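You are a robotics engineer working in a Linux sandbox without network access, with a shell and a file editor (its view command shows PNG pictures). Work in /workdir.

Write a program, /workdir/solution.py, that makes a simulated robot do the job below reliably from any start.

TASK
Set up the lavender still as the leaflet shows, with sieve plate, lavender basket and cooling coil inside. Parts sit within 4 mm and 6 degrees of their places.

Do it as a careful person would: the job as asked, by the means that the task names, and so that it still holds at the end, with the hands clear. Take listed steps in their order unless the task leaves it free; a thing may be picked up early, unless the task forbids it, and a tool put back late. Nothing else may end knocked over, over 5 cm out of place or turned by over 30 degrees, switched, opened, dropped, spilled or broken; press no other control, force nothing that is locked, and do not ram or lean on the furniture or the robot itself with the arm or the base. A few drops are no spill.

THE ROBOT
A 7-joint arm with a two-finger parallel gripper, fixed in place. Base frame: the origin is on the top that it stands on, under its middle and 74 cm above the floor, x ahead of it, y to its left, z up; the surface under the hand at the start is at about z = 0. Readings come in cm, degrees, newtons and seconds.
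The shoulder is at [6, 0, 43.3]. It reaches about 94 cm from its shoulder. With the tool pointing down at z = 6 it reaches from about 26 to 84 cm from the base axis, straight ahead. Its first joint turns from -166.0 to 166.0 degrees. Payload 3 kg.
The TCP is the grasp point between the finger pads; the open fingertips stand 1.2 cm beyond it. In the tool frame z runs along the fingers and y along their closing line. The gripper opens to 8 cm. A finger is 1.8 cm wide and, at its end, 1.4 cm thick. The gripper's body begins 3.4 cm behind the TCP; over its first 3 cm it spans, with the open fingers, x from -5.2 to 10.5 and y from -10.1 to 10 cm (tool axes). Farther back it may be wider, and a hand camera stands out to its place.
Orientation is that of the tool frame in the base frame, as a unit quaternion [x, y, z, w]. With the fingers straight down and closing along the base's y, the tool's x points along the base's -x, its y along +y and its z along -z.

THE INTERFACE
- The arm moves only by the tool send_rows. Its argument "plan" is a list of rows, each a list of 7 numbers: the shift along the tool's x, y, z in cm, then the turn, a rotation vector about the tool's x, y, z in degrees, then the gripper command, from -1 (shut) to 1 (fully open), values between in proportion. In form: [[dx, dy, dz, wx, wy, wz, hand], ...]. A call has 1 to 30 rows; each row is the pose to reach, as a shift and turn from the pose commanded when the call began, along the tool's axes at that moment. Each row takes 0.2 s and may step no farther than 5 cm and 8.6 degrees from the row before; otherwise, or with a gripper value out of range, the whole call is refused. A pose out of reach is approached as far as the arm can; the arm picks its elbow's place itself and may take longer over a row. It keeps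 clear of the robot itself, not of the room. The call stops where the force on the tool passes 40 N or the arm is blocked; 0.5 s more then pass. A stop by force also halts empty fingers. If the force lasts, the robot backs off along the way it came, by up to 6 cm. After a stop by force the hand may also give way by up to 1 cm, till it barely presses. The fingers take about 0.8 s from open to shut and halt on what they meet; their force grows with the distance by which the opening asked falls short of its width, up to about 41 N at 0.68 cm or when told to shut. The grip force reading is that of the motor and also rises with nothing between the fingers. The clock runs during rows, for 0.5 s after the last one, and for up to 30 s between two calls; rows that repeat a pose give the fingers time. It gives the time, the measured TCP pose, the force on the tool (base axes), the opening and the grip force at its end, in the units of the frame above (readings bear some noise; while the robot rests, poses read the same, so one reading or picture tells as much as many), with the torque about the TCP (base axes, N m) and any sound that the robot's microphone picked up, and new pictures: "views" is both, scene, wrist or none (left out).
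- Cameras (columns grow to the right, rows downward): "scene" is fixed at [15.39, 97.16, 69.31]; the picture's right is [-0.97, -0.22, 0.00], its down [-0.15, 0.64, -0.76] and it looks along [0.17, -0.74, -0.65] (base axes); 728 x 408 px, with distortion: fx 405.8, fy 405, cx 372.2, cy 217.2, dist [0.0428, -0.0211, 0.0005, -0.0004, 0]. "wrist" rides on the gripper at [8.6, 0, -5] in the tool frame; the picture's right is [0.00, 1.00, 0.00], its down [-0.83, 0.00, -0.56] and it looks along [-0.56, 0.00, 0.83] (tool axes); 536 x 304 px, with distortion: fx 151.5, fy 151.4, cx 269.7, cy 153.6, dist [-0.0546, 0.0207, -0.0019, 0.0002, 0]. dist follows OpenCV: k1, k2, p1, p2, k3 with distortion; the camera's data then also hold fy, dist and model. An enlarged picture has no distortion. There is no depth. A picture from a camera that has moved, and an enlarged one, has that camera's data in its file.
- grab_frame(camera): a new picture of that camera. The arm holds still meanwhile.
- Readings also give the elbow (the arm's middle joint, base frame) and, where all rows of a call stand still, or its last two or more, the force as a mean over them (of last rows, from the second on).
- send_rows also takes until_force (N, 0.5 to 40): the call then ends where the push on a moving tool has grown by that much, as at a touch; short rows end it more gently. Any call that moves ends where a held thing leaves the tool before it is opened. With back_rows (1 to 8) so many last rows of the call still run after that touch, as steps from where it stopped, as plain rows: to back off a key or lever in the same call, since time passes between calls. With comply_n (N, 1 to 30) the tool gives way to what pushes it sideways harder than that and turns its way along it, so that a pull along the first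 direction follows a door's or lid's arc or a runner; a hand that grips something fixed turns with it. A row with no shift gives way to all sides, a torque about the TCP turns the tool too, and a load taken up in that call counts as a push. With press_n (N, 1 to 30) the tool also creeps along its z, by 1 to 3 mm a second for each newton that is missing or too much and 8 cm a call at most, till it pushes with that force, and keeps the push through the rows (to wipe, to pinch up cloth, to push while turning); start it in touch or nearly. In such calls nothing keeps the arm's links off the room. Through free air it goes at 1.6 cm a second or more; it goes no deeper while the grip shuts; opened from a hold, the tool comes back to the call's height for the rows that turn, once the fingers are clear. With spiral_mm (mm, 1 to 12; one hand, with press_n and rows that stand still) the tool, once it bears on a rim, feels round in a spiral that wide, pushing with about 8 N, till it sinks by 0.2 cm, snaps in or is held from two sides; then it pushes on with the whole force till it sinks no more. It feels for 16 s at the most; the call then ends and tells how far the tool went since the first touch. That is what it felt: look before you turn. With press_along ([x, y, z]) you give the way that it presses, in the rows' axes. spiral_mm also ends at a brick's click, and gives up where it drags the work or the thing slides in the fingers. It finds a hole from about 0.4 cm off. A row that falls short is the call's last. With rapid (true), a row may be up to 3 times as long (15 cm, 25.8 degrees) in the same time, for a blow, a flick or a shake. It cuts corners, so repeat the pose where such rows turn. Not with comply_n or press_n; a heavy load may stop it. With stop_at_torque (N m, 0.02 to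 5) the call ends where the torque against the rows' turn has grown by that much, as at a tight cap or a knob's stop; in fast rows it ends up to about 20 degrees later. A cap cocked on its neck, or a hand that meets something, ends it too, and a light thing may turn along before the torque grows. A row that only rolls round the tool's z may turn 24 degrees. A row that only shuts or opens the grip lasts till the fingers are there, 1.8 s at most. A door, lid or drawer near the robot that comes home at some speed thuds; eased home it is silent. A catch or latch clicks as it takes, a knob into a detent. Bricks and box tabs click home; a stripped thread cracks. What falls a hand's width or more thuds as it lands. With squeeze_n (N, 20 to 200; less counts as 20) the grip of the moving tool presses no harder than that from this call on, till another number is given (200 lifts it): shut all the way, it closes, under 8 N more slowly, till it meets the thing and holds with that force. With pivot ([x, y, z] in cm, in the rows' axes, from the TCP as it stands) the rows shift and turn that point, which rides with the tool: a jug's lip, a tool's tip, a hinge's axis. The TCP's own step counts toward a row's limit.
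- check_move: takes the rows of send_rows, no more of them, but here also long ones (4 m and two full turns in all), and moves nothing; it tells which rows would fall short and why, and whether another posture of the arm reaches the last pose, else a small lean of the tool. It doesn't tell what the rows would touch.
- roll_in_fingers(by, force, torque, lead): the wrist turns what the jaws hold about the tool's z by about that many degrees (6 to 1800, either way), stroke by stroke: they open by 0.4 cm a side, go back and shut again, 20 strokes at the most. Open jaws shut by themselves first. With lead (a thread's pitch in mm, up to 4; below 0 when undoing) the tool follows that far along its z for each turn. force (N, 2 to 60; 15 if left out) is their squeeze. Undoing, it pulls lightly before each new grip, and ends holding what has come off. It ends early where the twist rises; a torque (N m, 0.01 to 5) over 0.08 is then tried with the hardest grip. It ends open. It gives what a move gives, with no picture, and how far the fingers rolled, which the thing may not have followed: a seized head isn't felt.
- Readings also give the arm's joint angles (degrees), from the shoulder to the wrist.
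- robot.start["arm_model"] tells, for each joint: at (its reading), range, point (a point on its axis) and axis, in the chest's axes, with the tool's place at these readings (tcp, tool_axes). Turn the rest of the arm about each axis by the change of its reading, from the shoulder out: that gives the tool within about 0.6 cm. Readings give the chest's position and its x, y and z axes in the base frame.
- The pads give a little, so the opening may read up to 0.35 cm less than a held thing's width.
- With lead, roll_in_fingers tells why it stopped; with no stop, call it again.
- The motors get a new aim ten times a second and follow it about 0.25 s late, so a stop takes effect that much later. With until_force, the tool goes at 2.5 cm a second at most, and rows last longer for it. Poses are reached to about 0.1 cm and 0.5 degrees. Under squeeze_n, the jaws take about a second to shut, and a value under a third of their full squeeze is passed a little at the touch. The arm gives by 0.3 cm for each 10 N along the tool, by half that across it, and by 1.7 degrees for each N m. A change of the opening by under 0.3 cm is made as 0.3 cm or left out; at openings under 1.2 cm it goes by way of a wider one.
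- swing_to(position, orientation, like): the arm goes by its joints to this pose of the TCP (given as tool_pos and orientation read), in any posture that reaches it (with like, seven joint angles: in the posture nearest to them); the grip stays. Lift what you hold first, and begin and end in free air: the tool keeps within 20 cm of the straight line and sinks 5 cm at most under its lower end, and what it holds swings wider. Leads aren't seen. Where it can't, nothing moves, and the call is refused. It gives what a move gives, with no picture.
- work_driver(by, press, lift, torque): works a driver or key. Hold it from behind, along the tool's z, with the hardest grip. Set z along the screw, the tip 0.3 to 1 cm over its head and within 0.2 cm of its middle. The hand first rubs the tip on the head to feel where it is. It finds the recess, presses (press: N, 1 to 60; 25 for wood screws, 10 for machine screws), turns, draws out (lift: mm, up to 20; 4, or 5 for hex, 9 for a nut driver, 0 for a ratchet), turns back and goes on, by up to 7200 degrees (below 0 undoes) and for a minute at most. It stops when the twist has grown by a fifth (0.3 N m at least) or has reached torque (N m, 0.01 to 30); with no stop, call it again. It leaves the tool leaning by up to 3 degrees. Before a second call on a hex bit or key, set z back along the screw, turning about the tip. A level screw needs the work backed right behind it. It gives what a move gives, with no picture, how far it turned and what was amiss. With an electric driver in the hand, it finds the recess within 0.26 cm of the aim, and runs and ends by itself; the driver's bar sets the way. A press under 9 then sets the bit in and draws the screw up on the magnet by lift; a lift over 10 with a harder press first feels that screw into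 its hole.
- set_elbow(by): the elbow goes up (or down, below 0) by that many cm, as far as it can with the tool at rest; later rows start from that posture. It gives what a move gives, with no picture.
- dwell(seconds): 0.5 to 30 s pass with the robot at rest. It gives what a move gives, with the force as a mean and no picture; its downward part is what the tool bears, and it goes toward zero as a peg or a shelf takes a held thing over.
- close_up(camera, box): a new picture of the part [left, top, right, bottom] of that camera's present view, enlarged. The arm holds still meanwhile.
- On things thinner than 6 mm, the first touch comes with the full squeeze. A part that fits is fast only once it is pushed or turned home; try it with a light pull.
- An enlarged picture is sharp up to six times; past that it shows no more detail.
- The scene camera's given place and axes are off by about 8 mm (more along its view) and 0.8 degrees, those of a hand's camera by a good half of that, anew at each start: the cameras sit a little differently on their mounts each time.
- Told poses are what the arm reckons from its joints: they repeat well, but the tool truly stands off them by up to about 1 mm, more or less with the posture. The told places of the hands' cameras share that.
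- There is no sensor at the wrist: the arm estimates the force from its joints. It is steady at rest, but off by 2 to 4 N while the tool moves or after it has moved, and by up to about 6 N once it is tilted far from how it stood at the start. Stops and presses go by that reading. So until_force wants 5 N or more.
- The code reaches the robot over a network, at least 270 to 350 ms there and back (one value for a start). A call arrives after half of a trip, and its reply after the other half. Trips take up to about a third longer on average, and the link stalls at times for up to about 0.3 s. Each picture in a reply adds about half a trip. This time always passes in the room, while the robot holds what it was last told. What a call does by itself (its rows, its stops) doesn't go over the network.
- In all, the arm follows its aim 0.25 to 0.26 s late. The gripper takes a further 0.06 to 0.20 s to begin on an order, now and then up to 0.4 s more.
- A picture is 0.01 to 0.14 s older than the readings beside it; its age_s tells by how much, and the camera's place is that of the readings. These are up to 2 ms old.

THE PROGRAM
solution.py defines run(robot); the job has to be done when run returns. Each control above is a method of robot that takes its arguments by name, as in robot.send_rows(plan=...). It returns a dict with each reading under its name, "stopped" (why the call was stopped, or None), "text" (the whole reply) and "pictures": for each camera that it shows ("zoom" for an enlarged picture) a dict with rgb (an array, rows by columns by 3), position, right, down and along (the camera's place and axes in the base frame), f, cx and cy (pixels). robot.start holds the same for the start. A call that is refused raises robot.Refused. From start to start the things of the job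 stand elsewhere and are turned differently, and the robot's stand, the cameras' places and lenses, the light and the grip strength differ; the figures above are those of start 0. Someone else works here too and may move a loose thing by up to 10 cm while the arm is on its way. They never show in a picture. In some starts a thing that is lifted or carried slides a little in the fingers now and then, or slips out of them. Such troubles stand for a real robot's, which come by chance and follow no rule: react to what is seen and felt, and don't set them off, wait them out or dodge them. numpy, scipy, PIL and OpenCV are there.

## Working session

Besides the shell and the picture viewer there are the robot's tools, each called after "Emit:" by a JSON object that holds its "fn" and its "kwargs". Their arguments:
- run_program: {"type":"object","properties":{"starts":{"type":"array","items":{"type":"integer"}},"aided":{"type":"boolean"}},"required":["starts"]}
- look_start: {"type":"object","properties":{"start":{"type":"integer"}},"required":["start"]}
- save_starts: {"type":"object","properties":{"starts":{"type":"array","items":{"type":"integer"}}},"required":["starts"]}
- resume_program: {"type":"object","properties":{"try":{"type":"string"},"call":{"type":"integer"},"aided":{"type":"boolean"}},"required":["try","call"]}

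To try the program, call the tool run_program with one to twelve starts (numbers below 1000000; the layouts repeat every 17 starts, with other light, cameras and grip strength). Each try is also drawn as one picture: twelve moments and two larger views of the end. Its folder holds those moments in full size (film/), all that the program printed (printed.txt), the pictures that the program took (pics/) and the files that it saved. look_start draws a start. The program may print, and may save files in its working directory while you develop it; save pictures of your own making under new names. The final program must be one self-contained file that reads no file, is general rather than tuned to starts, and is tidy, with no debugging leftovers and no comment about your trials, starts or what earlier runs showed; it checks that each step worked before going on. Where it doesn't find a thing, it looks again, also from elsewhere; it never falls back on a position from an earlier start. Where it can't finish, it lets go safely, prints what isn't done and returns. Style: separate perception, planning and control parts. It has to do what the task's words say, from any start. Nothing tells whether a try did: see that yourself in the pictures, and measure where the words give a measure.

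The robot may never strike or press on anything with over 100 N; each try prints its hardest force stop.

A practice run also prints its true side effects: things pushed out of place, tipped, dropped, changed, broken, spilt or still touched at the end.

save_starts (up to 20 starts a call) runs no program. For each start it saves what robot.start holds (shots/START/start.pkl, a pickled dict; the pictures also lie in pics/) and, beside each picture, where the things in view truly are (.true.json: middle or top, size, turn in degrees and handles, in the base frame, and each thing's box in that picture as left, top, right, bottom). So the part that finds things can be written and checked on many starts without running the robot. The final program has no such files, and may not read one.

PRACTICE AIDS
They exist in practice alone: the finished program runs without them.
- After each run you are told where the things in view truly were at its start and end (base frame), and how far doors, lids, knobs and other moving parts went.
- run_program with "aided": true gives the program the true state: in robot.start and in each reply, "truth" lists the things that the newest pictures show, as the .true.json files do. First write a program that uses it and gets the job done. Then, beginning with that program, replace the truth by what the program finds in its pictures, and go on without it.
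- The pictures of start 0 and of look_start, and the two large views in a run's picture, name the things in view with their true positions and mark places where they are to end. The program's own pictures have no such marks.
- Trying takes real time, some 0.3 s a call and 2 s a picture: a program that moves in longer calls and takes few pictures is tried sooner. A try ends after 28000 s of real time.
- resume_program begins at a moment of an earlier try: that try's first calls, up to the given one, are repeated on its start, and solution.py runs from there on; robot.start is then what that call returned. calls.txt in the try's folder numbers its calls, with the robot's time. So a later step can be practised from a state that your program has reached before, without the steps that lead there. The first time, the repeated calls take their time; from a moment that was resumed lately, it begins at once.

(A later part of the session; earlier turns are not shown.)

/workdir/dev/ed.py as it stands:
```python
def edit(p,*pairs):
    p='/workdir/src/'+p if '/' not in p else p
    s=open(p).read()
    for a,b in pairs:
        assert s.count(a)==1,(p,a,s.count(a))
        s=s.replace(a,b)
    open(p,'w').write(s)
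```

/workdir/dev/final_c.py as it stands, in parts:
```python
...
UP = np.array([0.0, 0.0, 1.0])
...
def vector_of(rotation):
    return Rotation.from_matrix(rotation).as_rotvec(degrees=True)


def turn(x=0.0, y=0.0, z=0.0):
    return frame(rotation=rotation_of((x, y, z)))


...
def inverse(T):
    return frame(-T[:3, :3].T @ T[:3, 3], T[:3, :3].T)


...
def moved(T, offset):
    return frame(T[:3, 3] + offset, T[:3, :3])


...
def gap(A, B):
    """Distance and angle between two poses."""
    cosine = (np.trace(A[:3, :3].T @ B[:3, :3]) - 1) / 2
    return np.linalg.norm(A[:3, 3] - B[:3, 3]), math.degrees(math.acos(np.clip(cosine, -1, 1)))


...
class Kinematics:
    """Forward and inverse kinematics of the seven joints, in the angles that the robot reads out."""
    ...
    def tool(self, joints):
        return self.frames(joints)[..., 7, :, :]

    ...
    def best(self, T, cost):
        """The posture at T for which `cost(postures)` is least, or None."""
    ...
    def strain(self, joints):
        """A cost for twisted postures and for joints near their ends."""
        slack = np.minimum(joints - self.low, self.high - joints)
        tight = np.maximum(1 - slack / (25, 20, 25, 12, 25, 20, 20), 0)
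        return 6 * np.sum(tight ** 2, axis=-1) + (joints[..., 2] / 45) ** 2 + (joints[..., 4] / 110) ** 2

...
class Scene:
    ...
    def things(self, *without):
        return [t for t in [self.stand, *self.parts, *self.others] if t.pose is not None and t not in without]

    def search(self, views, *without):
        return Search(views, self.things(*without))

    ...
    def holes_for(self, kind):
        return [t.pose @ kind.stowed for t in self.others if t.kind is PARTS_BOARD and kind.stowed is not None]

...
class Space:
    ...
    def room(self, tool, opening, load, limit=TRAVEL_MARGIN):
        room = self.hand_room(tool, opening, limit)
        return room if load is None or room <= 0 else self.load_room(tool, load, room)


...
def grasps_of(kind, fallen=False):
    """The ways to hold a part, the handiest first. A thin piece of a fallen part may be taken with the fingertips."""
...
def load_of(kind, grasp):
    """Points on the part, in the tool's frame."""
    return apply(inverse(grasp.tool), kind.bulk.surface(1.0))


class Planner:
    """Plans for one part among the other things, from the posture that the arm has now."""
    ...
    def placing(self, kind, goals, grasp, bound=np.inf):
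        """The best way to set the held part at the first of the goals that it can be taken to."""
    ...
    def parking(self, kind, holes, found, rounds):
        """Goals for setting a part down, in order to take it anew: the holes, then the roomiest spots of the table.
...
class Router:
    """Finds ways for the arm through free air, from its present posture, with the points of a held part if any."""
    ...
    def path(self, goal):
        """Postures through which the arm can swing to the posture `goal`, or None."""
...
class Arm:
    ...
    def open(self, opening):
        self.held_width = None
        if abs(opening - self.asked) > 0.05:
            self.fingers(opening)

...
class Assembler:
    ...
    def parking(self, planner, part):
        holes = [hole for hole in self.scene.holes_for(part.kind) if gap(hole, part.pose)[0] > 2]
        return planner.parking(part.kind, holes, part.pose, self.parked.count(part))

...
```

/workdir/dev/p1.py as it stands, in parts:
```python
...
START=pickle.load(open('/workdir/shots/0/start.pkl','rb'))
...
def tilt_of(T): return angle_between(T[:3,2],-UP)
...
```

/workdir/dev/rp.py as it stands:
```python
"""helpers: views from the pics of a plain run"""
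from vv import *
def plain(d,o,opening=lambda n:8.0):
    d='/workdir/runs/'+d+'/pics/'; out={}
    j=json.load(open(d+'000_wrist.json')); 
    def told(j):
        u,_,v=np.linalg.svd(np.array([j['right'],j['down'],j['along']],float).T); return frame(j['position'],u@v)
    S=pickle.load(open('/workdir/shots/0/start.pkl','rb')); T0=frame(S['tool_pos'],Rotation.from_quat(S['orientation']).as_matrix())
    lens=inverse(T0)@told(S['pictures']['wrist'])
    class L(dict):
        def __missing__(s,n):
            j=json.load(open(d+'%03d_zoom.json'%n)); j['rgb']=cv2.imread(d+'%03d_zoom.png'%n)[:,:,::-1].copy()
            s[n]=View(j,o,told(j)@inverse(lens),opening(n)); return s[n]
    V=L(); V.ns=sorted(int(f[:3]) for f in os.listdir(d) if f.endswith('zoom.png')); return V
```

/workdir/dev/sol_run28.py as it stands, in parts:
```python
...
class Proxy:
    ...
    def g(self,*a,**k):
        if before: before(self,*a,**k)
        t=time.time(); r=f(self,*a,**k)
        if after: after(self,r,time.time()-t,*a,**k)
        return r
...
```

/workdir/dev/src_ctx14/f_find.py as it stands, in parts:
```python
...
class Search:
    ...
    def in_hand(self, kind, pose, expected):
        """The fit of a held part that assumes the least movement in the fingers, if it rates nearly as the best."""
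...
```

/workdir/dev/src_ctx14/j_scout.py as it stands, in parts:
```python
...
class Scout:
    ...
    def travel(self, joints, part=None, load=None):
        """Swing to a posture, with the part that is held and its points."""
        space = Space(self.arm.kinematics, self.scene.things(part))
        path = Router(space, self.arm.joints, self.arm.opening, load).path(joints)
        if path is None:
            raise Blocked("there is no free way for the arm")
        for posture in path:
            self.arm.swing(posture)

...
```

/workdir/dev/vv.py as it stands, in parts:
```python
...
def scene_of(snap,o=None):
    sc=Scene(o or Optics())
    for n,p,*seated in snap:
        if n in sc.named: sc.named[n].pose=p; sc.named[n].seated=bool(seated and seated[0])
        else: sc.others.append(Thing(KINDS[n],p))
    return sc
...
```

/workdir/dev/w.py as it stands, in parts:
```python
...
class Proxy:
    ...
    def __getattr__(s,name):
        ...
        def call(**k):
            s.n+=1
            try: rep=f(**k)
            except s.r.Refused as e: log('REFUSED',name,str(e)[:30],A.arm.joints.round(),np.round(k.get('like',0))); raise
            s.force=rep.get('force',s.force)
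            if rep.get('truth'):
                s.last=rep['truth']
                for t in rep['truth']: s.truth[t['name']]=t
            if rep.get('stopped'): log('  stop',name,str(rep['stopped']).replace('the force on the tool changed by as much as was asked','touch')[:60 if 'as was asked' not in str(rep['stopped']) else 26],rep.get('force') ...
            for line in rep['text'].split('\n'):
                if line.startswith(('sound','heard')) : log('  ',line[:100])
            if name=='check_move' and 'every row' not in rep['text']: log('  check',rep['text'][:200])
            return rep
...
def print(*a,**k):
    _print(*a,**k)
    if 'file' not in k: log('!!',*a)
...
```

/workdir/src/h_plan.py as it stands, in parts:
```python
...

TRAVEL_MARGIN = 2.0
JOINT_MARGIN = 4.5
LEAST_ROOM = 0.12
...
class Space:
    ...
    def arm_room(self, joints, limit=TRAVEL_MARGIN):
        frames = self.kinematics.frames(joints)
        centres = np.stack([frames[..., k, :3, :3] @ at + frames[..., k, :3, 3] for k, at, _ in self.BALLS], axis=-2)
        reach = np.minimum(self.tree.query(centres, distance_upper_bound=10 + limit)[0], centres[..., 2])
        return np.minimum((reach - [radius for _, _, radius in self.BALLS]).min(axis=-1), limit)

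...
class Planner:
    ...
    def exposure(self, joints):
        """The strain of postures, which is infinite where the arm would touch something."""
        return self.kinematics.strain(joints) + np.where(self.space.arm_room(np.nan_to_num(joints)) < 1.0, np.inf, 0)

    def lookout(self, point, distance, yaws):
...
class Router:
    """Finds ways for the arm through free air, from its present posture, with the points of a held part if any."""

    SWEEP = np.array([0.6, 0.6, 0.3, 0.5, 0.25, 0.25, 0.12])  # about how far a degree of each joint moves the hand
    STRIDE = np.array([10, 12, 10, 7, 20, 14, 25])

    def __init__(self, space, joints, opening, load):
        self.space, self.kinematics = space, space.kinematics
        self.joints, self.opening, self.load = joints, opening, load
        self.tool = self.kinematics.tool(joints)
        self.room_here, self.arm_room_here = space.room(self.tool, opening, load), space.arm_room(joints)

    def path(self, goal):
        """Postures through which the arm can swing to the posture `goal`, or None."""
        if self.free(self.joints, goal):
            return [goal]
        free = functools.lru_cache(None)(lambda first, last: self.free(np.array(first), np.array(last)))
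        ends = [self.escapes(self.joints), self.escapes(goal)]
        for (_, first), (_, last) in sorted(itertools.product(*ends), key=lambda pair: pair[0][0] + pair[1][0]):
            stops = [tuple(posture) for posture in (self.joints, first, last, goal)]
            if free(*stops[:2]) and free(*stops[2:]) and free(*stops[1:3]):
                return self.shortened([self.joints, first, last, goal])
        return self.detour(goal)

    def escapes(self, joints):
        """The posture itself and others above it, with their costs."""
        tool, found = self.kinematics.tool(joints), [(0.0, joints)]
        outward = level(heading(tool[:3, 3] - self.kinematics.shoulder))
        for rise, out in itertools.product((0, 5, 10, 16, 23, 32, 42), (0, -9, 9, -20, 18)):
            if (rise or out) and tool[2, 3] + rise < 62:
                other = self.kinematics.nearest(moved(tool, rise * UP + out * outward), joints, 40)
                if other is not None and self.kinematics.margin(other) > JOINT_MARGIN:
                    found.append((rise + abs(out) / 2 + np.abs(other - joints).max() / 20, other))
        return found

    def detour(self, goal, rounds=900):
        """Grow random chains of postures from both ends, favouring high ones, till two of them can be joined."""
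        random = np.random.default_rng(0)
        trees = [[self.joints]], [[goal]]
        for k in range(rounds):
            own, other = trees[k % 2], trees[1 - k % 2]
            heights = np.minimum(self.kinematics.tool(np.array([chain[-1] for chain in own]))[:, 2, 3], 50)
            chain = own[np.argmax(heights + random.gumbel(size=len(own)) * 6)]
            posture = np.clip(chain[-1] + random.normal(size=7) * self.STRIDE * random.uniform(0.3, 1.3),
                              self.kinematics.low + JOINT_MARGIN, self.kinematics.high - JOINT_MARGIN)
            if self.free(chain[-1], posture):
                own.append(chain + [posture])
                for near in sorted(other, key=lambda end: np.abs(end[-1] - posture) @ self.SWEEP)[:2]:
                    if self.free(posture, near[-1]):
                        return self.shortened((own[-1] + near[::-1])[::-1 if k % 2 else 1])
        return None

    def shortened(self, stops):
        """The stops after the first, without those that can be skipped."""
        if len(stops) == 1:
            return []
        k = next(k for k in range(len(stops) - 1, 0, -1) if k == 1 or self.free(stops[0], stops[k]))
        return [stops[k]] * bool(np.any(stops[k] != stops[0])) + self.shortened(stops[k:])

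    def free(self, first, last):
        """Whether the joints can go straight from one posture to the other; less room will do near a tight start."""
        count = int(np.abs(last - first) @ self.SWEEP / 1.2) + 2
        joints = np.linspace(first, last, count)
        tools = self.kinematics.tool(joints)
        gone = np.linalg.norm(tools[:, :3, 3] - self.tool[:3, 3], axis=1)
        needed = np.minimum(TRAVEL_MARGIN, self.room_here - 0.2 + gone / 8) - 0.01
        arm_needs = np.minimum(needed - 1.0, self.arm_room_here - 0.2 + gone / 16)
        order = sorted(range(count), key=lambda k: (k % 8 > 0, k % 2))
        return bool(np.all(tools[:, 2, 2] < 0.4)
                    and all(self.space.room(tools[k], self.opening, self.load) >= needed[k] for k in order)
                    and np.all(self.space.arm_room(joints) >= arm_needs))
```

```bash
cd /workdir/dev && cat > a6.py <<'E'
from p1 import *
from rp import plain
D=pickle.load(open('a3.pkl','rb')); sc=scene_of(D['things']); o=sc.optics; o.mount,o.gain=D['mount'],D['gain']; sc.table=D['table']
V=plain('048_start229',o,lambda n: 1.2 if n>=639 else 4.0 if n>=627 else 8.0)
sw=sc.named['swan neck']; K=Kinematics(START); T=V[639].tool; k=sw.kind
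spot=moved(T,V[631].tool[:3,3]-2.5*UP-T[:3,3]); rel=inverse(sw.pose)@spot
Gs=sorted(grasps_of(k,True),key=lambda g: gap(g.tool,rel)[0]+gap(g.tool,rel)[1]/10)[:4]
q=K.best(T,K.strain); P=Planner(K,sc.things(sw),sc.table,q,[])
for G in Gs:
    print('grasp',np.round(gap(G.tool,rel),2),G.tool[:3,3],'cost %.1f'%G.cost)
    v=P.placing(k,P.parking(k,sc.holes_for(k),sw.pose,0),G)
    if v is None: print('  none'); continue
    print('  route',v.route.loaded,'tilt',tilt_of(v.pose@G.tool))
    pose=T@inverse(G.tool); act=G
    for n in (639,640,641,642):
        f=sc.search([V[n]],sw).in_hand(k,pose,0.4); pose=f.pose; act=G._replace(tool=inverse(pose)@V[n].tool); d=inverse(G.tool)@act.tool
        load=load_of(k,act); R=Router(P.space,q,1.2,load)
        print('   pic',n,'s%.2f'%f.score,d[:3,3],vector_of(d[:3,:3]),'here %.2f goal %.2f'%(R.room_here,P.space.room(K.tool(v.joints),1.2,load)))
    for w in ((0,3.5,0),(0,-3.5,0),(3.5,0,0),(-3.5,0,0)):
        act=G._replace(tool=G.tool@turn(*w)); load=load_of(k,act); R=Router(P.space,q,1.2,load); t=time.time()
        print('   turned',w,'goal %.2f'%P.space.room(K.tool(v.joints),1.2,load),R.path(v.joints) is not None,'%.0fs'%(time.time()-t))
E
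OMP_NUM_THREADS=1 python3 a6.py; grep -n "def in_hand" -A32 ../src/f_find.py
```

```text
grasp [0.46 5.67] [7.   0.86 7.6 ] cost 13.5
  route [0.  0.  2.5] tilt 8.000000000000007
   pic 639 s0.33 [-0.31  0.07  0.16] [-0. -0. -0.] here 2.00 goal 2.00
   pic 640 s0.32 [-0.31  0.07  0.17] [-0.01 -0.   -0.  ] here 2.00 goal 2.00
   pic 641 s0.33 [-0.31  0.07  0.17] [-0.   -0.01 -0.01] here 2.00 goal 2.00
   pic 642 s0.40 [-0.31  0.07  0.17] [-0.   -0.01 -0.01] here 2.00 goal 2.00
   turned (0, 3.5, 0) goal 1.91 False 8s
   turned (0, -3.5, 0) goal 2.00 True 0s
   turned (3.5, 0, 0) goal 2.00 True 0s
   turned (-3.5, 0, 0) goal 2.00 True 0s
grasp [0.48 5.67] [7.   0.69 7.6 ] cost 11.0
  route [0.  0.  2.5] tilt 8.000000000000007
   pic 639 s0.34 [-0.29  0.07 -0.  ] [-0. -0. -0.] here 2.00 goal 2.00
   pic 640 s0.32 [-0.29  0.07  0.01] [-0.01 -0.   -0.  ] here 2.00 goal 2.00
   pic 641 s0.32 [-0.29  0.07  0.01] [-0.   -0.01 -0.01] here 2.00 goal 2.00
   pic 642 s0.40 [-0.29  0.07  0.01] [-0.   -0.01 -0.01] here 2.00 goal 2.00
   turned (0, 3.5, 0) goal 1.91 False 8s
   turned (0, -3.5, 0) goal 2.00 True 0s
   turned (3.5, 0, 0) goal 2.00 True 0s
   turned (-3.5, 0, 0) goal 2.00 True 0s
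grasp [0.46 6.06] [7.   0.85 7.6 ] cost 13.2
  route [0.  0.  2.5] tilt 7.016709298534876e-15
   pic 639 s0.43 [-0.11  0.03  0.18] [-0. -0. -0.] here 2.00 goal 2.00
   pic 640 s0.36 [-0.11  0.04  0.19] [-0.01 -0.   -0.  ] here 2.00 goal 2.00
   pic 641 s0.37 [-0.11  0.04  0.19] [-0.   -0.01 -0.01] here 2.00 goal 2.00
   pic 642 s0.48 [-0.15  0.05  0.06] [-0.    1.81 -0.01] here 2.00 goal 2.00
   turned (0, 3.5, 0) goal 1.91 False 7s
   turned (0, -3.5, 0) goal 2.00 True 0s
   turned (3.5, 0, 0) goal 2.00 True 0s
   turned (-3.5, 0, 0) goal 2.00 True 0s
grasp [0.46 6.06] [7.   0.85 7.6 ] cost 16.2
  route [0.  0.  2.5] tilt 7.016709298534875e-15
   pic 639 s0.43 [-0.11  0.03  0.18] [-0. -0. -0.] here 2.00 goal 2.00
   pic 640 s0.36 [-0.11  0.04  0.19] [-0.01 -0.   -0.  ] here 2.00 goal 2.00
   pic 641 s0.37 [-0.11  0.04  0.19] [-0.   -0.01 -0.01] here 2.00 goal 2.00
   pic 642 s0.48 [-0.15  0.05  0.06] [-0.    1.81 -0.01] here 2.00 goal 2.00
   turned (0, 3.5, 0) goal 1.91 False 7s
   turned (0, -3.5, 0) goal 2.00 True 0s
   turned (3.5, 0, 0) goal 2.00 True 0s
   turned (-3.5, 0, 0) goal 2.00 True 0s
296:    def in_hand(self, kind, pose, expected):
297-        """The fit of a held part that assumes the least movement in the fingers, if it rates nearly as the best."""
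298-        finds = [self.held(kind, pose, slack) for slack in (FIXED, SLID, SWUNG, HELD)]
299-        find = simplest_of(finds, 0.87)
300-        if best_of(finds).score < expected:
301-            hunt = Search(self.views, self.known, all_round_support)
302-            find = unless_beaten(hunt.held(kind, find.pose, FIXED), hunt.swung(kind, pose), 1.25)
303-        return self.respun(find) if kind.period == 120 else find
304-
305-    def respun(self, find):
306-        """A ring turned about its own axis till its lugs fit."""
307-        turns = sorted(range(-21, 22, 3), key=abs)
308-        rough = best_of([self.fitted(find.kind, find.pose @ turn(z=a), FIXED) for a in turns])
309-        return self.fitted(find.kind, rough.pose, SPUN, rough.pose)
310-
311-    def swung(self, kind, pose):
312-        """The best fit of a held part that may have slid far between the fingers and swung about their closing line."""
313-        view, tool = self.views[0], self.views[0].tool
314-        poses = [tool @ turn(y=pitch) @ inverse(tool) @ pose for pitch in range(-104, 105, 8)]
315-        offsets = cube(2.1, 0.3, (1, 0, 1)) @ tool[:3, :3].T
316-        rough = self.best_shifts(kind, poses, [view], offsets, 0.5, lambda pose: pinched(kind, pose, view, offsets))
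317-        best = best_of([self.held(kind, find.pose, SWUNG) for find in rough[:4]])
318-        return simplest_of([best, self.held(kind, best.pose, HELD)], 0.87)
319-
320-    def held(self, kind, pose, slack):
321-        """The fit of a part in the fingers, with the slack in the tool's frame."""
322-        find = self.fitted(kind, pose, slack, self.views[0].tool)
323-        return find._replace(score=find.score * pinched(kind, find.pose, self.views[0], np.zeros((1, 3)))[0])
324-
325-    def fitted(self, kind, pose, slack, grip=None):
326-        """The pose fitted to the edges, with a rating of how well edges and colours agree with it.
327-
328-        `slack` holds in the base's axes at the thing's middle, or for a held part in the frame `grip`.
```

```bash
cd /workdir/dev && python3 - <<'E'
from ed import edit
edit('h_plan.py',
('''    """Finds ways for the arm through free air, from its present posture, with the points of a held part if any."""
''','''    """Finds a way through free air from the arm's posture to another, with the points of a held part if any."""
'''),
('''    STRIDE = np.array([10, 12, 10, 7, 20, 14, 25])

    def __init__(self, space, joints, opening, load):
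        self.space, self.kinematics = space, space.kinematics
        self.joints, self.opening, self.load = joints, opening, load
        self.tool = self.kinematics.tool(joints)
        self.room_here, self.arm_room_here = space.room(self.tool, opening, load), space.arm_room(joints)

    def path(self, goal):
        """Postures through which the arm can swing to the posture `goal`, or None."""
        if self.free(self.joints, goal):
            return [goal]
        free = functools.lru_cache(None)(lambda first, last: self.free(np.array(first), np.array(last)))
        ends = [self.escapes(self.joints), self.escapes(goal)]
        for (_, first), (_, last) in sorted(itertools.product(*ends), key=lambda pair: pair[0][0] + pair[1][0]):
            stops = [tuple(posture) for posture in (self.joints, first, last, goal)]
            if free(*stops[:2]) and free(*stops[2:]) and free(*stops[1:3]):
                return self.shortened([self.joints, first, last, goal])
        return self.detour(goal)
''','''    STRIDE = np.array([10, 12, 10, 7, 20, 14, 25])
    TIGHTEST_GOAL = 1.0

    def __init__(self, space, joints, goal, opening, load):
        self.space, self.kinematics = space, space.kinematics
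        self.joints, self.goal, self.opening, self.load = joints, goal, opening, load
        self.ends, self.arm_room_here = self.kinematics.tool([joints, goal]), space.arm_room(joints)
        self.room_here, room_there = (space.room(tool, opening, load) for tool in self.ends)
        self.room_there = max(room_there, self.TIGHTEST_GOAL)

    def path(self):
        """Postures through which the arm can swing to the goal, or None."""
        if self.free(self.joints, self.goal):
            return [self.goal]
        free = functools.lru_cache(None)(lambda first, last: self.free(np.array(first), np.array(last)))
        ends = [self.escapes(self.joints), self.escapes(self.goal)]
        for (_, first), (_, last) in sorted(itertools.product(*ends), key=lambda pair: pair[0][0] + pair[1][0]):
            stops = [tuple(posture) for posture in (self.joints, first, last, self.goal)]
            if free(*stops[:2]) and free(*stops[2:]) and free(*stops[1:3]):
                return self.shortened([self.joints, first, last, self.goal])
        return self.detour()
'''),
('    def detour(self, goal, rounds=900):','    def detour(self, rounds=900):'),
('trees = [[self.joints]], [[goal]]','trees = [[self.joints]], [[self.goal]]'),
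('less room will do near a tight start."""','less room will do near a tight end."""'),
('''        gone = np.linalg.norm(tools[:, :3, 3] - self.tool[:3, 3], axis=1)
        needed = np.minimum(TRAVEL_MARGIN, self.room_here - 0.2 + gone / 8) - 0.01
''','''        gone, to_go = (np.linalg.norm(tools[:, :3, 3] - end[:3, 3], axis=1) for end in self.ends)
        needed = np.minimum(self.room_here + gone / 8, self.room_there + to_go / 8)
        needed = np.minimum(needed - 0.2, TRAVEL_MARGIN) - 0.01
'''))
edit('j_scout.py',('Router(space, self.arm.joints, self.arm.opening, load).path(joints)','Router(space, self.arm.joints, joints, self.arm.opening, load).path()'))
E
grep -n "Router(" *.py | grep -v "final_\|sol_run" | cut -c1-170; sed -i 's/R=Router(P.space,q,1.2,load)/R=Router(P.space,q,v.joints,1.2,load)/; s/R.path(v.joints)/R.path()/' a6.py; OMP_NUM_THREADS=1 python3 a6.py | grep "turned (0, 3.5"; cat p5.py
```

```text
a4.py:17:        load=load_of(k,act); R=Router(P.space,q,1.2,load); t=time.time()
a6.py:17:        load=load_of(k,act); R=Router(P.space,q,1.2,load)
a6.py:20:        act=G._replace(tool=G.tool@turn(*w)); load=load_of(k,act); R=Router(P.space,q,1.2,load); t=time.time()
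p1.py:26:        a=Router(Space(K,sc.things()),q,plan.pick.opening,None).path(plan.pick.joints)
p1.py:28:        b=Router(Space(K,sc.things(part)),low,plan.grasp.width,load_of(k,plan.grasp)).path(plan.place.joints)
   turned (0, 3.5, 0) goal 1.91 True 0s
   turned (0, 3.5, 0) goal 1.91 True 0s
   turned (0, 3.5, 0) goal 1.91 True 0s
   turned (0, 3.5, 0) goal 1.91 True 0s
"""p5.py first step count : recovery plans for parts that fell on their way and rolled till they met something; p5.py -r file... replays"""
from p1 import *
K=Kinematics(START); q=np.array(START['joint angles'],float)
WORLDS={}
def case(seed):
    if seed==9212:
        W=pickle.load(open('w212.pkl','rb')); sc=scene_of(W['things']); sc.table=W['table']; part=sc.named['funnel']
        return 8,sc,part,sc.seat_of(part),62,0.0
    rng=np.random.default_rng(seed); s=int(rng.integers(17)); sc=world(s); i=int(rng.integers(14))
    for p in sc.parts[:i]: p.pose=sc.seat_of(p); p.seated=True
    part=sc.parts[i]; k=part.kind; seat=sc.seat_of(part); home=part.middle
    rests=[r for r in k.rests if (k.name,r) not in (('funnel',90),) and r!=180 and (k.name,r)!=('thermometer',90)]
    upright=k.downs[0]==0 and k.name!='thermometer'
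    rest=0 if not rests or upright and rng.uniform()<.25 else 180 if 180 in k.rests and rng.uniform()<.12 else rests[rng.integers(len(rests))]
    sp=Space(K,sc.things(part))
    for _ in range(500):
        a=rng.uniform(); spot=(a*home+(1-a)*seat[:3,3]+rng.normal(size=3)*4)*(1,1,0)
        pose=moved(turn(z=rng.uniform(0,360))@k.attitudes(rest,400)[0]@turn(z=rng.uniform(0,360)*(k.dial is not None)),spot)
        if sp.clearance(apply(pose,k.points))>0.1: break
    way=level(rng.uniform(0,360))*.2
    for _ in range(int(rng.uniform(2,20 if rest else 10)/.2)):
        if sp.clearance(apply(moved(pose,way),k.points))<0.02: break
        pose=moved(pose,way)
    part.pose=pose
    return s,sc,part,seat,rest,sp.clearance(apply(pose,k.points))
def solve(seed):
    s,sc,part,seat,rest,clear=case(seed); k=part.kind; spot=part.middle
    class Sc:
        failed=[]
        def planner(s,*w): return Planner(K,sc.things(*w),sc.table,q)
    A=Assembler.__new__(Assembler); A.scene=sc; A.scout=Sc(); A.parked=[]; out=[]; t0=time.time(); ok=False
    for step in range(7):
        plan=A.plan(part)
        if plan is None:
            push=A.scout.planner(part).nudge(k,part.pose); out.append('nudge%s o%d t%.0f'%(push.way[:2].round(),push.opening,tilt_of(push.tool)) if push else 'NOWAY')
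            if not push: break
            part.pose=push.outcome; continue
        v=A.scout.planner(part).placing(k,[Goal(seat,k.depth)],plan.grasp)
        ok=v is not None
        if not ok: v=A.scout.planner(part).placing(k,A.parking(A.scout.planner(part),part),plan.grasp); A.parked.append(part)
        if v is None: out.append('NOPARK'); break
        out.append('%s c%.0f'%('seat' if ok else 'park%.0f'%angle_between(v.pose[:3,2],UP),plan.cost))
        part.pose=v.pose; t=lean_of(v.pose)
        if not ok and t>1 and k.downs[0]==0:
            r=max([0]+[r for r in k.rests if r<=t+1])
            if k.name=='funnel': r=min(r,62)
            if abs(r-t)>1:
                P=frame((0,0,0),rotation_of(unit(np.cross(UP,v.pose[:3,2]))*(r-t))@v.pose[:3,:3]); m=apply(v.pose,k.body.middle)-apply(P,k.body.middle)
                part.pose=moved(P,[m[0],m[1],-apply(P,k.body.corners)[:,2].min()])
        if ok: break
    print('ok ' if ok else 'BAD',seed,'L%d'%s,k.name.split()[-1],rest,spot[:2].round(),'cl%.1f'%clear,' | '.join(out),'%.0fs'%(time.time()-t0),flush=True)
if __name__=='__main__':
    if sys.argv[1]=='-r':
        for seed in sys.argv[2:]: solve(int(seed))
    else:
        a,b,n=map(int,sys.argv[1:4])
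        for seed in range(a,a+b*n,b): solve(seed)
```

```bash
cd /workdir/dev && python3 - <<'E'
from ed import edit
edit('h_plan.py',
('arm_needs = np.minimum(needed - 1.0, self.arm_room_here - 0.2 + gone / 16)','arm_needs = np.minimum(ARM_MARGIN, self.arm_room_here - 0.2 + gone / 16)'),
('TRAVEL_MARGIN = 2.0\n','TRAVEL_MARGIN, ARM_MARGIN = 2.0, 1.0\n'),
('''        return self.kinematics.strain(joints) + np.where(self.space.arm_room(np.nan_to_num(joints)) < 1.0, np.inf, 0)
''','''        tight = self.space.arm_room(np.nan_to_num(joints)) < ARM_MARGIN
        return self.kinematics.strain(joints) + np.where(tight, np.inf, 0)
'''))
E
sed -i "s/\[:60 if 'as was asked' not in/[:160 if 'as was asked' not in/" w.py; cd .. && ./build.sh dev/w.py && cat dev/cfg.py && cat dev/sum.sh
```

```text
2776 solution.py
#!/bin/bash
# sum.sh RUN [START] : the notable lines of a run's log
for d in /workdir/runs/$(printf %03d $1)_start$2*; do echo "## $(basename $d)"; grep -E '!!|FOLLOW|MOVED|EXAMINE|GUESSES|FEEL|NUDGE|NOPLAN|OPENING|NOT SITS|FIND|PARK|REFUSED|check|posture off|sound|heard|survey' $d/log.txt | cut -c1-170; tail -1 $d/log.txt | cut -c1-12; done
```

Emit:
{"fn": "run_program", "kwargs": {"starts": [230,231,232,233,234,235], "aided": true}}

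```text
start 230: the program ran to its end; ended at 1034 s after 587 calls; force stops 0; side effects: none; picture: runs/049_start230/film.png
truly, at the start (base frame, cm): still stand middle [27.1, -12.3, 6.7], turned -137.0 degrees; spirit burner middle [19.0, 13.2, 2.3], turned 165.0 degrees; large ring middle [46.2, 4.8, 0.5], turned -135.0 degrees; boiler middle [56.1, -3.5, 3.9], turned -135.0 degrees; sieve plate middle [25.5, 24.8, 1.2], turned -143.0 degrees; short column middle [54.1, 32.2, 3.8], turned -87.0 degrees; lavender basket middle [37.3, 11.4, 3.6], turned 141.0 degrees; onion dome middle [68.8, 6.0, 3.5], turned 127.0 degrees; blue flask middle [-6.2, -48.1, 2.6], turned 40.0 degrees; funnel middle [22.2, -46.9, 1.8], turned 119.0 degrees; small ring middle [1.1, -26.3, 0.5], turned -135.0 degrees; tall cooler middle [-11.0, -33.0, 5.0], turned -168.0 degrees; cooling coil middle [35.9, -32.6, 2.3], turned -112.0 degrees; swan neck middle [14.2, -45.3, 5.7], turned -135.0 degrees; thermometer middle [-3.2, -53.3, 1.4], turned 139.0 degrees; oil phial middle [52.7, -41.4, 4.0], turned -129.0 degrees
truly, at the end (base frame, cm): still stand middle [27.1, -12.3, 6.7], turned -137.0 degrees; large ring middle [32.4, -6.9, 8.5], turned -17.0 degrees; boiler middle [32.2, -7.5, 12.0], turned 159.0 degrees; short column middle [32.2, -7.6, 18.6], turned 41.0 degrees; onion dome middle [32.2, -7.6, 24.8], turned 100.0 degrees; blue flask middle [20.5, -18.4, 4.8], turned 165.0 degrees; small ring middle [21.0, -19.0, 12.5], turned -137.0 degrees; tall cooler middle [20.5, -18.4, 17.1], turned -125.0 degrees; cooling coil middle [20.5, -18.4, 17.5], turned 133.0 degrees; swan neck middle [26.3, -13.0, 28.2], turned -137.0 degrees; thermometer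 middle [32.2, -7.6, 33.1], turned -138.0 degrees
short column: it has left the fingers
cooling coil: it is not clearly seen in its seat
The still is set up.

start 231: the program ran to its end; ended at 894 s after 513 calls; force stops 0; side effects: none; picture: runs/049_start231/film.png
truly, at the start (base frame, cm): still stand middle [35.0, 7.9, 6.7], turned -174.0 degrees; spirit burner middle [42.2, 58.5, 2.3], turned -177.0 degrees; large ring middle [27.7, 37.3, 0.5], turned -93.0 degrees; boiler middle [43.2, 35.6, 3.9], turned -72.0 degrees; sieve plate middle [11.1, 29.9, 1.2], turned 82.0 degrees; short column middle [39.7, 49.0, 3.8], turned 30.0 degrees; lavender basket middle [24.0, 52.4, 3.6], turned 125.0 degrees; onion dome middle [30.6, 24.6, 3.5], turned -117.0 degrees; blue flask middle [20.1, -12.5, 2.6], turned -66.0 degrees; funnel middle [33.0, -39.4, 1.8], turned -149.0 degrees; small ring middle [30.0, -17.0, 0.5], turned -95.0 degrees; tall cooler middle [15.3, -28.4, 5.0], turned -75.0 degrees; cooling coil middle [42.8, -13.4, 7.0], turned -97.0 degrees; swan neck middle [48.9, -21.2, 5.7], turned -97.0 degrees; thermometer middle [31.4, -30.4, 1.4], turned 70.0 degrees; oil phial middle [64.5, -4.0, 4.0], turned -70.0 degrees
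truly, at the end (base frame, cm): still stand middle [35.0, 7.9, 6.7], turned -174.0 degrees; large ring middle [42.1, 8.0, 8.5], turned -174.0 degrees; boiler middle [42.0, 8.7, 12.0], turned -106.0 degrees; short column middle [42.1, 8.7, 18.6], turned -14.0 degrees; onion dome middle [42.0, 8.6, 24.8], turned -150.0 degrees; blue flask middle [26.1, 7.1, 4.8], turned 149.0 degrees; small ring middle [25.5, 7.3, 12.5], turned 66.0 degrees; tall cooler middle [26.0, 7.0, 17.1], turned 41.0 degrees; cooling coil middle [26.0, 7.0, 17.5], turned -64.0 degrees; swan neck middle [34.0, 7.8, 28.2], turned -174.0 degrees; thermometer middle [42.0, 8.7, 33.1], turned -172.0 degrees
spirit burner: it is not under the hand
The still is set up.

start 232: the program ran to its end; ended at 883 s after 505 calls; force stops 0; side effects: none; picture: runs/049_start232/film.png
truly, at the start (base frame, cm): still stand middle [28.4, 8.1, 6.7], turned -92.0 degrees; spirit burner middle [4.7, 27.6, 2.3], turned 138.0 degrees; large ring middle [28.2, 36.2, 0.5], turned -80.0 degrees; boiler middle [38.8, 54.9, 3.9], turned -134.0 degrees; sieve plate middle [11.6, 40.2, 1.2], turned -142.0 degrees; short column middle [25.6, 56.0, 3.8], turned -75.0 degrees; lavender basket middle [12.0, 58.2, 3.6], turned -35.0 degrees; onion dome middle [44.7, 25.9, 3.5], turned 87.0 degrees; blue flask middle [22.5, -31.2, 2.6], turned -115.0 degrees; funnel middle [42.0, -5.3, 1.8], turned 109.0 degrees; small ring middle [24.3, -18.0, 0.5], turned -91.0 degrees; tall cooler middle [10.6, -28.7, 5.0], turned 121.0 degrees; cooling coil middle [53.2, -1.3, 2.3], turned -166.0 degrees; swan neck middle [45.7, -26.8, 5.7], turned -108.0 degrees; thermometer middle [12.5, -39.1, 1.4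], turned -48.0 degrees; leaflet middle [60.8, 43.4, 13.3], turned -88.0 degrees
truly, at the end (base frame, cm): still stand middle [28.5, 8.1, 6.7], turned -92.0 degrees; spirit burner middle [28.7, 15.1, 4.5], turned 46.0 degrees; large ring middle [29.4, 15.1, 8.5], turned -92.0 degrees; boiler middle [28.7, 15.2, 12.0], turned 84.0 degrees; short column middle [28.7, 15.2, 18.6], turned -106.0 degrees; onion dome middle [28.7, 15.2, 24.8], turned 97.0 degrees; blue flask middle [28.2, -0.8, 4.8], turned -76.0 degrees; funnel middle [28.2, -0.8, 7.8], turned -134.0 degrees; small ring middle [28.8, -0.9, 12.5], turned -92.0 degrees; tall cooler middle [28.1, -0.8, 17.1], turned 178.0 degrees; cooling coil middle [28.1, -0.8, 17.5], turned -92.0 degrees; swan neck middle [28.3, 7.2, 28.2], turned -92.0 degrees; thermometer middle [28.6, 15.2, 33.1], turned -93.0 degrees
lavender basket: it is not under the hand
The still is set up.

start 233: the program ran to its end; ended at 1481 s after 748 calls; force stops 3, the hardest at 74 N; side effects: none; picture: runs/049_start233/film.png
truly, at the start (base frame, cm): still stand middle [27.6, 25.4, 6.7], turned -91.0 degrees; spirit burner middle [12.7, 40.3, 2.3], turned 157.0 degrees; large ring middle [19.0, 53.2, 0.5], turned -106.0 degrees; boiler middle [40.9, 53.2, 3.9], turned -46.0 degrees; sieve plate middle [43.4, 41.1, 1.2], turned 173.0 degrees; short column middle [41.3, 65.6, 3.8], turned 93.0 degrees; lavender basket middle [14.0, 68.8, 3.6], turned -129.0 degrees; onion dome middle [30.6, 69.8, 3.5], turned 155.0 degrees; blue flask middle [24.4, -23.1, 2.6], turned 45.0 degrees; funnel middle [43.8, 18.7, 1.8], turned 5.0 degrees; small ring middle [23.9, 0.2, 0.5], turned -73.0 degrees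; tall cooler middle [40.0, -23.9, 5.0], turned 49.0 degrees; cooling coil middle [49.4, -0.3, 2.3], turned 4.0 degrees; swan neck middle [42.0, -7.0, 5.7], turned -90.0 degrees; thermometer middle [54.8, 22.3, 1.4], turned 128.0 degrees; oil phial middle [64.5, 11.0, 4.0], turned -70.0 degrees
truly, at the end (base frame, cm): still stand middle [27.6, 25.4, 6.7], turned -91.0 degrees; large ring middle [27.4, 31.8, 8.5], turned 149.0 degrees; boiler middle [27.6, 32.4, 12.0], turned -48.0 degrees; short column middle [27.6, 32.5, 18.6], turned 92.0 degrees; onion dome middle [27.6, 32.5, 24.8], turned 144.0 degrees; blue flask middle [27.5, 16.4, 4.8], turned 5.0 degrees; funnel middle [27.5, 16.5, 7.8], turned -146.0 degrees; small ring middle [28.1, 16.3, 12.5], turned -91.0 degrees; tall cooler middle [27.3, 16.4, 17.1], turned 157.0 degrees; cooling coil middle [27.4, 16.4, 17.5], turned -154.0 degrees; swan neck middle [27.5, 24.4, 28.2], turned -90.0 degrees; thermometer middle [56.8, 32.0, 1.7], turned -166.0 degrees; lavender plant middle [63.1, -29.8, 15.9], turned -90.0 degrees; parts board middle [38.5, -7.0, 2.9], turned -90.0 degrees
spirit burner: it has slid in the fingers
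small ring: it has left the fingers
cooling coil: it had to be pushed to where the hand has room
cooling coil: it had to be put down tilted, and may have settled otherwise
cooling coil: it is not clearly seen in its seat
thermometer: it has left the fingers
Stopped: the thermometer is not to be seen.
Not in place: thermometer.

start 234: the program ran to its end; ended at 499 s after 269 calls; force stops 0; side effects: still column on the floor; picture: runs/049_start234/film.png
truly, at the start (base frame, cm): still stand middle [26.6, -12.6, 6.7], turned -136.0 degrees; spirit burner middle [28.4, 25.3, 2.3], turned -10.0 degrees; large ring middle [43.9, 6.3, 0.5], turned -131.0 degrees; boiler middle [56.9, -3.3, 3.9], turned -156.0 degrees; sieve plate middle [49.2, 16.5, 1.2], turned -140.0 degrees; short column middle [70.2, 7.3, 3.8], turned 56.0 degrees; lavender basket middle [32.7, 16.6, 3.6], turned -20.0 degrees; onion dome middle [54.9, 25.9, 3.5], turned -108.0 degrees; funnel middle [25.0, -45.2, 1.8], turned 84.0 degrees; small ring middle [6.0, -30.7, 0.5], turned -135.0 degrees; tall cooler middle [-11.8, -27.4, 5.0], turned -154.0 degrees; cooling coil middle [40.2, -32.0, 2.3], turned -26.0 degrees; swan neck middle [14.2, -45.3, 5.7], turned -135.0 degrees; thermometer middle [-5.2, -31.8, 1.4], turned 151.0 degrees; leaflet middle [75.6, -11.1, 13.3], turned -137.0 degrees
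truly, at the end (base frame, cm): still stand middle [26.6, -12.6, 6.7], turned -136.0 degrees; spirit burner middle [31.7, -7.7, 4.5], turned -106.0 degrees; large ring middle [32.1, -8.1, 8.5], turned -136.0 degrees; boiler middle [31.6, -7.6, 12.0], turned -122.0 degrees; sieve plate middle [31.5, -7.6, 15.5], turned 174.0 degrees; lavender basket middle [32.7, 16.6, 3.6], turned -20.0 degrees; onion dome middle [54.9, 25.9, 3.5], turned -108.0 degrees; funnel middle [25.0, -45.2, 1.8], turned 84.0 degrees; small ring middle [6.0, -30.7, 0.5], turned -135.0 degrees; tall cooler middle [-11.8, -27.4, 5.0], turned -154.0 degrees; cooling coil middle [40.2, -32.0, 2.3], turned -26.0 degrees; swan neck middle [14.2, -45.3, 5.7], turned -135.0 degrees; thermometer middle [-5.2, -31.8, 1.4], turned 151.0 degrees; lavender plant middle [27.0, -63.0, 15.9], turned -135.0 degrees; lavender plant middle [12.9, -76.3, 15.9], turned -135.0 degrees; parts board middle [11.7, -42.8, 2.9], turned -135.0 degrees
large ring: it has moved in the fingers, or its seat has
short column: it has left the fingers
Stopped: the short column is not to be seen.
Not in place: short column, lavender basket, onion dome, blue flask, funnel, small ring, tall cooler, cooling coil, swan neck, thermometer.

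start 235: the program ran to its end; ended at 1002 s after 564 calls; force stops 1, the hardest at 40 N; side effects: none; picture: runs/049_start235/film.png
truly, at the start (base frame, cm): still stand middle [27.2, 19.2, 6.7], turned -93.0 degrees; spirit burner middle [20.7, 52.3, 2.3], turned 121.0 degrees; large ring middle [3.9, 26.0, 0.5], turned 86.0 degrees; boiler middle [39.4, 49.7, 3.9], turned -80.0 degrees; sieve plate middle [-2.4, 41.1, 1.2], turned 114.0 degrees; short column middle [29.8, 66.5, 3.8], turned 57.0 degrees; lavender basket middle [9.0, 63.6, 3.6], turned 84.0 degrees; onion dome middle [43.9, 65.6, 3.5], turned 92.0 degrees; blue flask middle [23.5, -30.7, 2.6], turned -144.0 degrees; funnel middle [48.2, 13.9, 1.8], turned 35.0 degrees; small ring middle [24.3, -6.8, 0.5], turned -112.0 degrees; tall cooler middle [51.4, 1.2, 5.0], turned 25.0 degrees; cooling coil middle [42.7, 4.9, 2.3], turned 34.0 degrees; swan neck middle [42.0, -12.0, 5.7], turned -90.0 degrees; thermometer middle [31.9, -26.6, 1.4], turned 164.0 degrees; leaflet middle [60.1, 58.3, 13.3], turned -90.0 degrees
truly, at the end (base frame, cm): still stand middle [27.2, 19.2, 6.7], turned -93.0 degrees; spirit burner middle [27.5, 26.2, 4.5], turned 58.0 degrees; large ring middle [27.3, 26.8, 8.5], turned 27.0 degrees; boiler middle [27.6, 26.2, 12.0], turned -83.0 degrees; short column middle [27.6, 26.2, 18.6], turned 34.0 degrees; onion dome middle [27.6, 26.2, 24.8], turned 79.0 degrees; blue flask middle [26.9, 10.2, 4.8], turned -97.0 degrees; funnel middle [26.9, 10.2, 7.8], turned 133.0 degrees; small ring middle [27.4, 10.2, 12.5], turned -93.0 degrees; tall cooler middle [26.8, 10.2, 17.1], turned 22.0 degrees; cooling coil middle [26.8, 10.2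, 17.5], turned -114.0 degrees; swan neck middle [27.2, 18.2, 28.2], turned -93.0 degrees; thermometer middle [27.6, 26.2, 33.1], turned -94.0 degrees
small ring: the hand's way is blocked
cooling coil: it had to be put down tilted, and may have settled otherwise
cooling coil: it is not clearly seen in its seat
The still is set up.
```

```bash
cd /workdir; grep -n -E "stop .*(passed|force)|spirit burner" runs/049_start233/log.txt | grep -v "touch" | cut -c1-250 | head -20; echo; sed -n '/===== thermometer/,$p' runs/049_start233/log.txt | cut -c1-230; echo; sed -n '/===== short column/,$p' runs/049_start234/log.txt | cut -c1-230; grep -E "stop " runs/049_start235/log.txt | grep -v touch | cut -c1-250; grep -B4 "small ring: the hand" runs/049_start235/log.txt | cut -c1-250
```

```text
3:  43  183s      spirit burner [12.86 40.28  2.25] err[ 0.16 -0.02 -0.05] tilt 0.0/0
24:  43  183s ===== spirit burner
25:  43  186s  plan spirit burner c5.5(0.3 3.9) grasp [0.   0.   1.85] w 5.0 tilts 0 0 open 7.0 6.2 depth 0.0 0.7 2s
26:  47  191s     refit spirit burner s0.61 err[ 0.13 -0.04 -0.05] tilt 0.0/0
27:  50  194s     refit spirit burner s0.69 err[ 0.14 -0.07 -0.05] tilt 0.0/0
29:  56  201s !! spirit burner: it has slid in the fingers
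31:  57  202s  insert spirit burner c0.3 [27.82 32.33  2.2 ] tilt 2 [  56.   25.    0.  154.   -1.   -1. -182.]
282: 670 1436s   stop swing_to the force on the tool passed its limit at 74 N (the readings are from after the stop); the commanded pose is now the measured one [-10.2, 3.0, 0.5] [68.54, 18.1, 76.5]
283: 671 1437s   stop swing_to the force on the tool passed its limit at 50 N (the readings are from after the stop); the commanded pose is now the measured one [-7.2, -1.1, -1.7] [68.64, 17.81, 76.47]
284: 672 1438s   stop swing_to the force on the tool passed its limit at 48 N (the readings are from after the stop); the commanded pose is now the measured one [-9.5, 0.3, -3.8] [68.85, 17.45, 76.51]

 555 1196s ===== thermometer
 555 1198s  plan thermometer c2.0(0.6 0.9) grasp [0.  0.  2.2] w 3.33 tilts 0 0 open 5.33 4.53 depth 0.0 1.5 2s
 561 1204s     refit thermometer s0.56 err[ 0.07  0.04 -0.  ] tilt 0.0/0 yaw-0.5
 561 1204s  plan thermometer c1.8(0.6 0.7) grasp [0.  0.  2.2] w 3.33 tilts 0 0 open 5.33 4.53 depth 0.0 1.5 0s
 566 1210s     refit thermometer s0.78 err[ 0.11 -0.02  0.  ] tilt 0.0/0 yaw-0.5
 569 1213s     refit thermometer s0.75 err[ 0.11 -0.02  0.  ] tilt 0.0/0 yaw0.1
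 575 1220s   held [55, 64, 66, 66] shift [-0.1  -0.06  0.07] [-0.  0.  0.] err[0.19 0.   0.12] tilt 0.2/0 yaw0.1 toseat [ 27.44 -10.1  -29.2 ] 141.3 w3.33 F [-1.7, -0.9, -3.2]
 575 1220s  insert thermometer c1.4 [27.65 32.4  31.73] tilt 0 [ 56. -24.  -0. 152.  -0.  52.  67.]
 576 1223s   stop swing_to the held thing left the tool; the commanded pose is now the measured one [-1.9, -1.8, -0.9] [51.97, 27.18, 15.67]
 576 1223s    heard: thud
 577 1224s !! thermometer: it has left the fingers
 577 1224s  FIND thermometer
 588 1240s   EXAMINE thermometer False 3 views best 14 [51.98 27.06  1.4 ] err[-4.82 -4.94 -0.3 ] tilt 0.2/180 yaw-107.3 4s
 598 1262s   GUESSES thermometer 25.0 [('0.29', [67.0, 17.0, 1.0]), ('0.18', [68.0, 23.0, 2.0]), ('0.10', [35.0, -14.0, 2.0])] 9s
 610 1287s   EXAMINE thermometer False 3 views best 16 [67.38 17.34  1.4 ] err[ 10.58 -14.66  -0.3 ] tilt 180.0/180 yaw166.0 8s
 620 1307s   EXAMINE thermometer False 3 views best 14 [68.16 23.07  1.67] err[11.36 -8.93 -0.03] tilt 90.1/180 yaw-36.5 5s
 624 1313s REFUSED swing_to it found no way there; nothing [ -82.  -17.   71.  160.  -98.  -20. -116.] [-121.  -33.  100.  167. -128.  -28.  -97.]
 625 1313s REFUSED swing_to it found no way there; nothing [ -82.  -17.   71.  160.  -98.  -20. -116.] [-101.  -25.   86.  164. -113.  -24. -106.]
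 627 1314s REFUSED swing_to it found no way there; nothing [ -90.  -19.   77.  162. -107.  -21. -110.] [-101.  -25.   86.  164. -113.  -24. -106.]
 636 1327s   EXAMINE thermometer False 2 views best 5 [ 34.55 -13.73   1.9 ] err[-22.25 -45.73   0.2 ] tilt 0.0/180 yaw76.1 3s
 638 1331s   posture off [ 6.7  -0.11 -6.6   0.15 -0.6  -0.14  0.5 ]
 665 1416s   GUESSES thermometer 88.0 [('0.36', [30.0, -81.0, 1.0]), ('0.25', [7.0, -43.0, 2.0]), ('0.10', [35.0, -15.0, 4.0])] 63s
 670 1436s   stop swing_to the force on the tool passed its limit at 74 N (the readings are from after the stop); the commanded pose is now the measured one [-10.2, 3.0, 0.5] [68.54, 18.1, 76.5]
 671 1437s   stop swing_to the force on the tool passed its limit at 50 N (the readings are from after the stop); the commanded pose is now the measured one [-7.2, -1.1, -1.7] [68.64, 17.81, 76.47]
 672 1438s   stop swing_to the force on the tool passed its limit at 48 N (the readings are from after the stop); the commanded pose is now the measured one [-9.5, 0.3, -3.8] [68.85, 17.45, 76.51]
 672 1438s   EXAMINE thermometer False 0 views best 0 [ 30.15 -80.8    1.12] err[ -26.65 -112.8    -0.58] tilt 45.1/180 yaw-28.8 0s
 683 1455s   EXAMINE thermometer False 3 views best 12 [  6.88 -42.53   1.67] err[-49.92 -74.53  -0.03] tilt 89.7/180 yaw-12.9 5s
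 685 1460s   posture off [-9.51 -0.11  9.81  0.05  1.1  -0.05 -0.8 ]
 691 1471s   EXAMINE thermometer False 3 views best 5 [ 34.53 -15.11   3.6 ] err[-22.27 -47.11   1.9 ] tilt 180.0/180 yaw166.0 5s
 720 1562s   GUESSES thermometer 88.0 [('0.24', [17.0, -42.0, 2.0]), ('0.12', [1.0, -42.0, 2.0]), ('0.10', [35.0, -42.0, 2.0])] 63s
 731 1593s   EXAMINE thermometer False 3 views best 12 [ 16.84 -42.17   1.67] err[-39.96 -74.17  -0.03] tilt 92.0/180 yaw-14.0 7s
 739 1611s   EXAMINE thermometer False 3 views best 15 [  1.47 -42.12   1.67] err[-55.33 -74.12  -0.03] tilt 91.2/180 yaw-14.3 8s
 747 1631s   EXAMINE thermometer False 3 views best 18 [ 34.5  -42.19   1.67] err[-22.3  -74.19  -0.03] tilt 90.8/180 yaw-14.5 8s
 748 1635s !! Stopped: the thermometer is not to be seen.
 748 1635s !! Not in place: thermometer.

 165  368s ===== short column
 165  409s  plan short column c1.9(0.6 0.6) grasp [0.   0.   6.74] w 5.7 tilts 22 22 open 7.7 6.9 depth 0.0 1.1 41s
 170  427s     refit short column s0.51 err[-0.09 -0.02 -0.05] tilt 0.0/0
 173  430s     refit short column s0.50 err[-0.07 -0.02 -0.05] tilt 0.0/0
 179  437s   held [62, 61, 62, 62] shift [-0. -0. -0.] [-0. -0.  0.] err[-0.1  -0.02 -0.01] tilt 0.1/0 toseat [ 38.67  14.94 -12.28] 0.1 w5.68 F [1.8, -0.3, -5.1]
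 179  437s  insert short column c1.2 [31.42 -7.66 14.83] tilt 22 [ -16.  -17.   -0.  165.   -0.   54. -180.]
 181  441s   stop swing_to the held thing left the tool; the commanded pose is now the measured one [1.2, -1.5, 0.7] [63.4, 0.12, 20.58]
 182  442s    heard: thud
 182  442s !! short column: it has left the fingers
 182  442s  FIND short column
 183  443s    heard: thud, thud
 190  457s   EXAMINE short column False 3 views best 0 [63.39  0.39  3.77] err[46.6  75.7  74.87] tilt 0.5/91 6s
 198  472s   GUESSES short column 25.0 [('0.07', [38.0, -4.0, 5.0]), ('0.06', [37.0, -10.0, 5.0]), ('0.04', [42.0, -5.0, 6.0])] 3s
 228  516s   GUESSES short column 88.0 [('0.22', [30.0, -68.0, 4.0]), ('0.10', [21.0, -20.0, 6.0]), ('0.07', [21.0, -39.0, 6.0])] 15s
 228  516s   EXAMINE short column False 0 views best 0 [ 29.89 -67.66   3.75] err[13.09  7.64 74.85] tilt 180.0/91 0s
 256  560s   GUESSES short column 88.0 [('0.11', [7.0, -85.0, 3.0]), ('0.10', [29.0, -67.0, 4.0]), ('0.10', [22.0, -19.0, 6.0])] 11s
 264  581s   EXAMINE short column False 3 views best 3 [  6.99 -85.43   2.88] err[ -9.81 -10.13  73.98] tilt 90.3/91 8s
 268  589s   EXAMINE short column False 1 views best 16 [ 29.01 -67.15   3.75] err[12.21  8.15 74.85] tilt 180.0/91 2s
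 269  592s !! Stopped: the short column is not to be seen.
 269  592s !! Not in place: short column, lavender basket, onion dome, blue flask, funnel, small ring, tall cooler, cooling coil, swan neck, thermometer.
 270  484s   stop send_rows stopped in row 1: the force on the tool passed its limit at 40 N (the readings are from after the stop); the commanded pose is now the measured one [1.1, 0.8, -0.2] [23.61, -30.8, 4.68]
 330  659s  plan small ring c11.4(1.2 1.0) grasp [-0.81 -3.24  1.6 ] w 1.33 tilts 40 40 open 3.33 2.5300000000000002 depth 0.0 1.4 15s
 337  672s     refit small ring s0.59 err[-0.7   0.86 -0.  ] tilt 0.0/0 yaw0.0
 340  676s     refit small ring s0.56 err[-0.7   0.85 -0.  ] tilt 0.0/0 yaw-0.0
 343  678s   stop send_rows stopped in row 6: touch; t [2.0, 0.4, 1.1] [23.36, -9.91, 1.54]
 343  678s !! small ring: the hand's way is blocked
```

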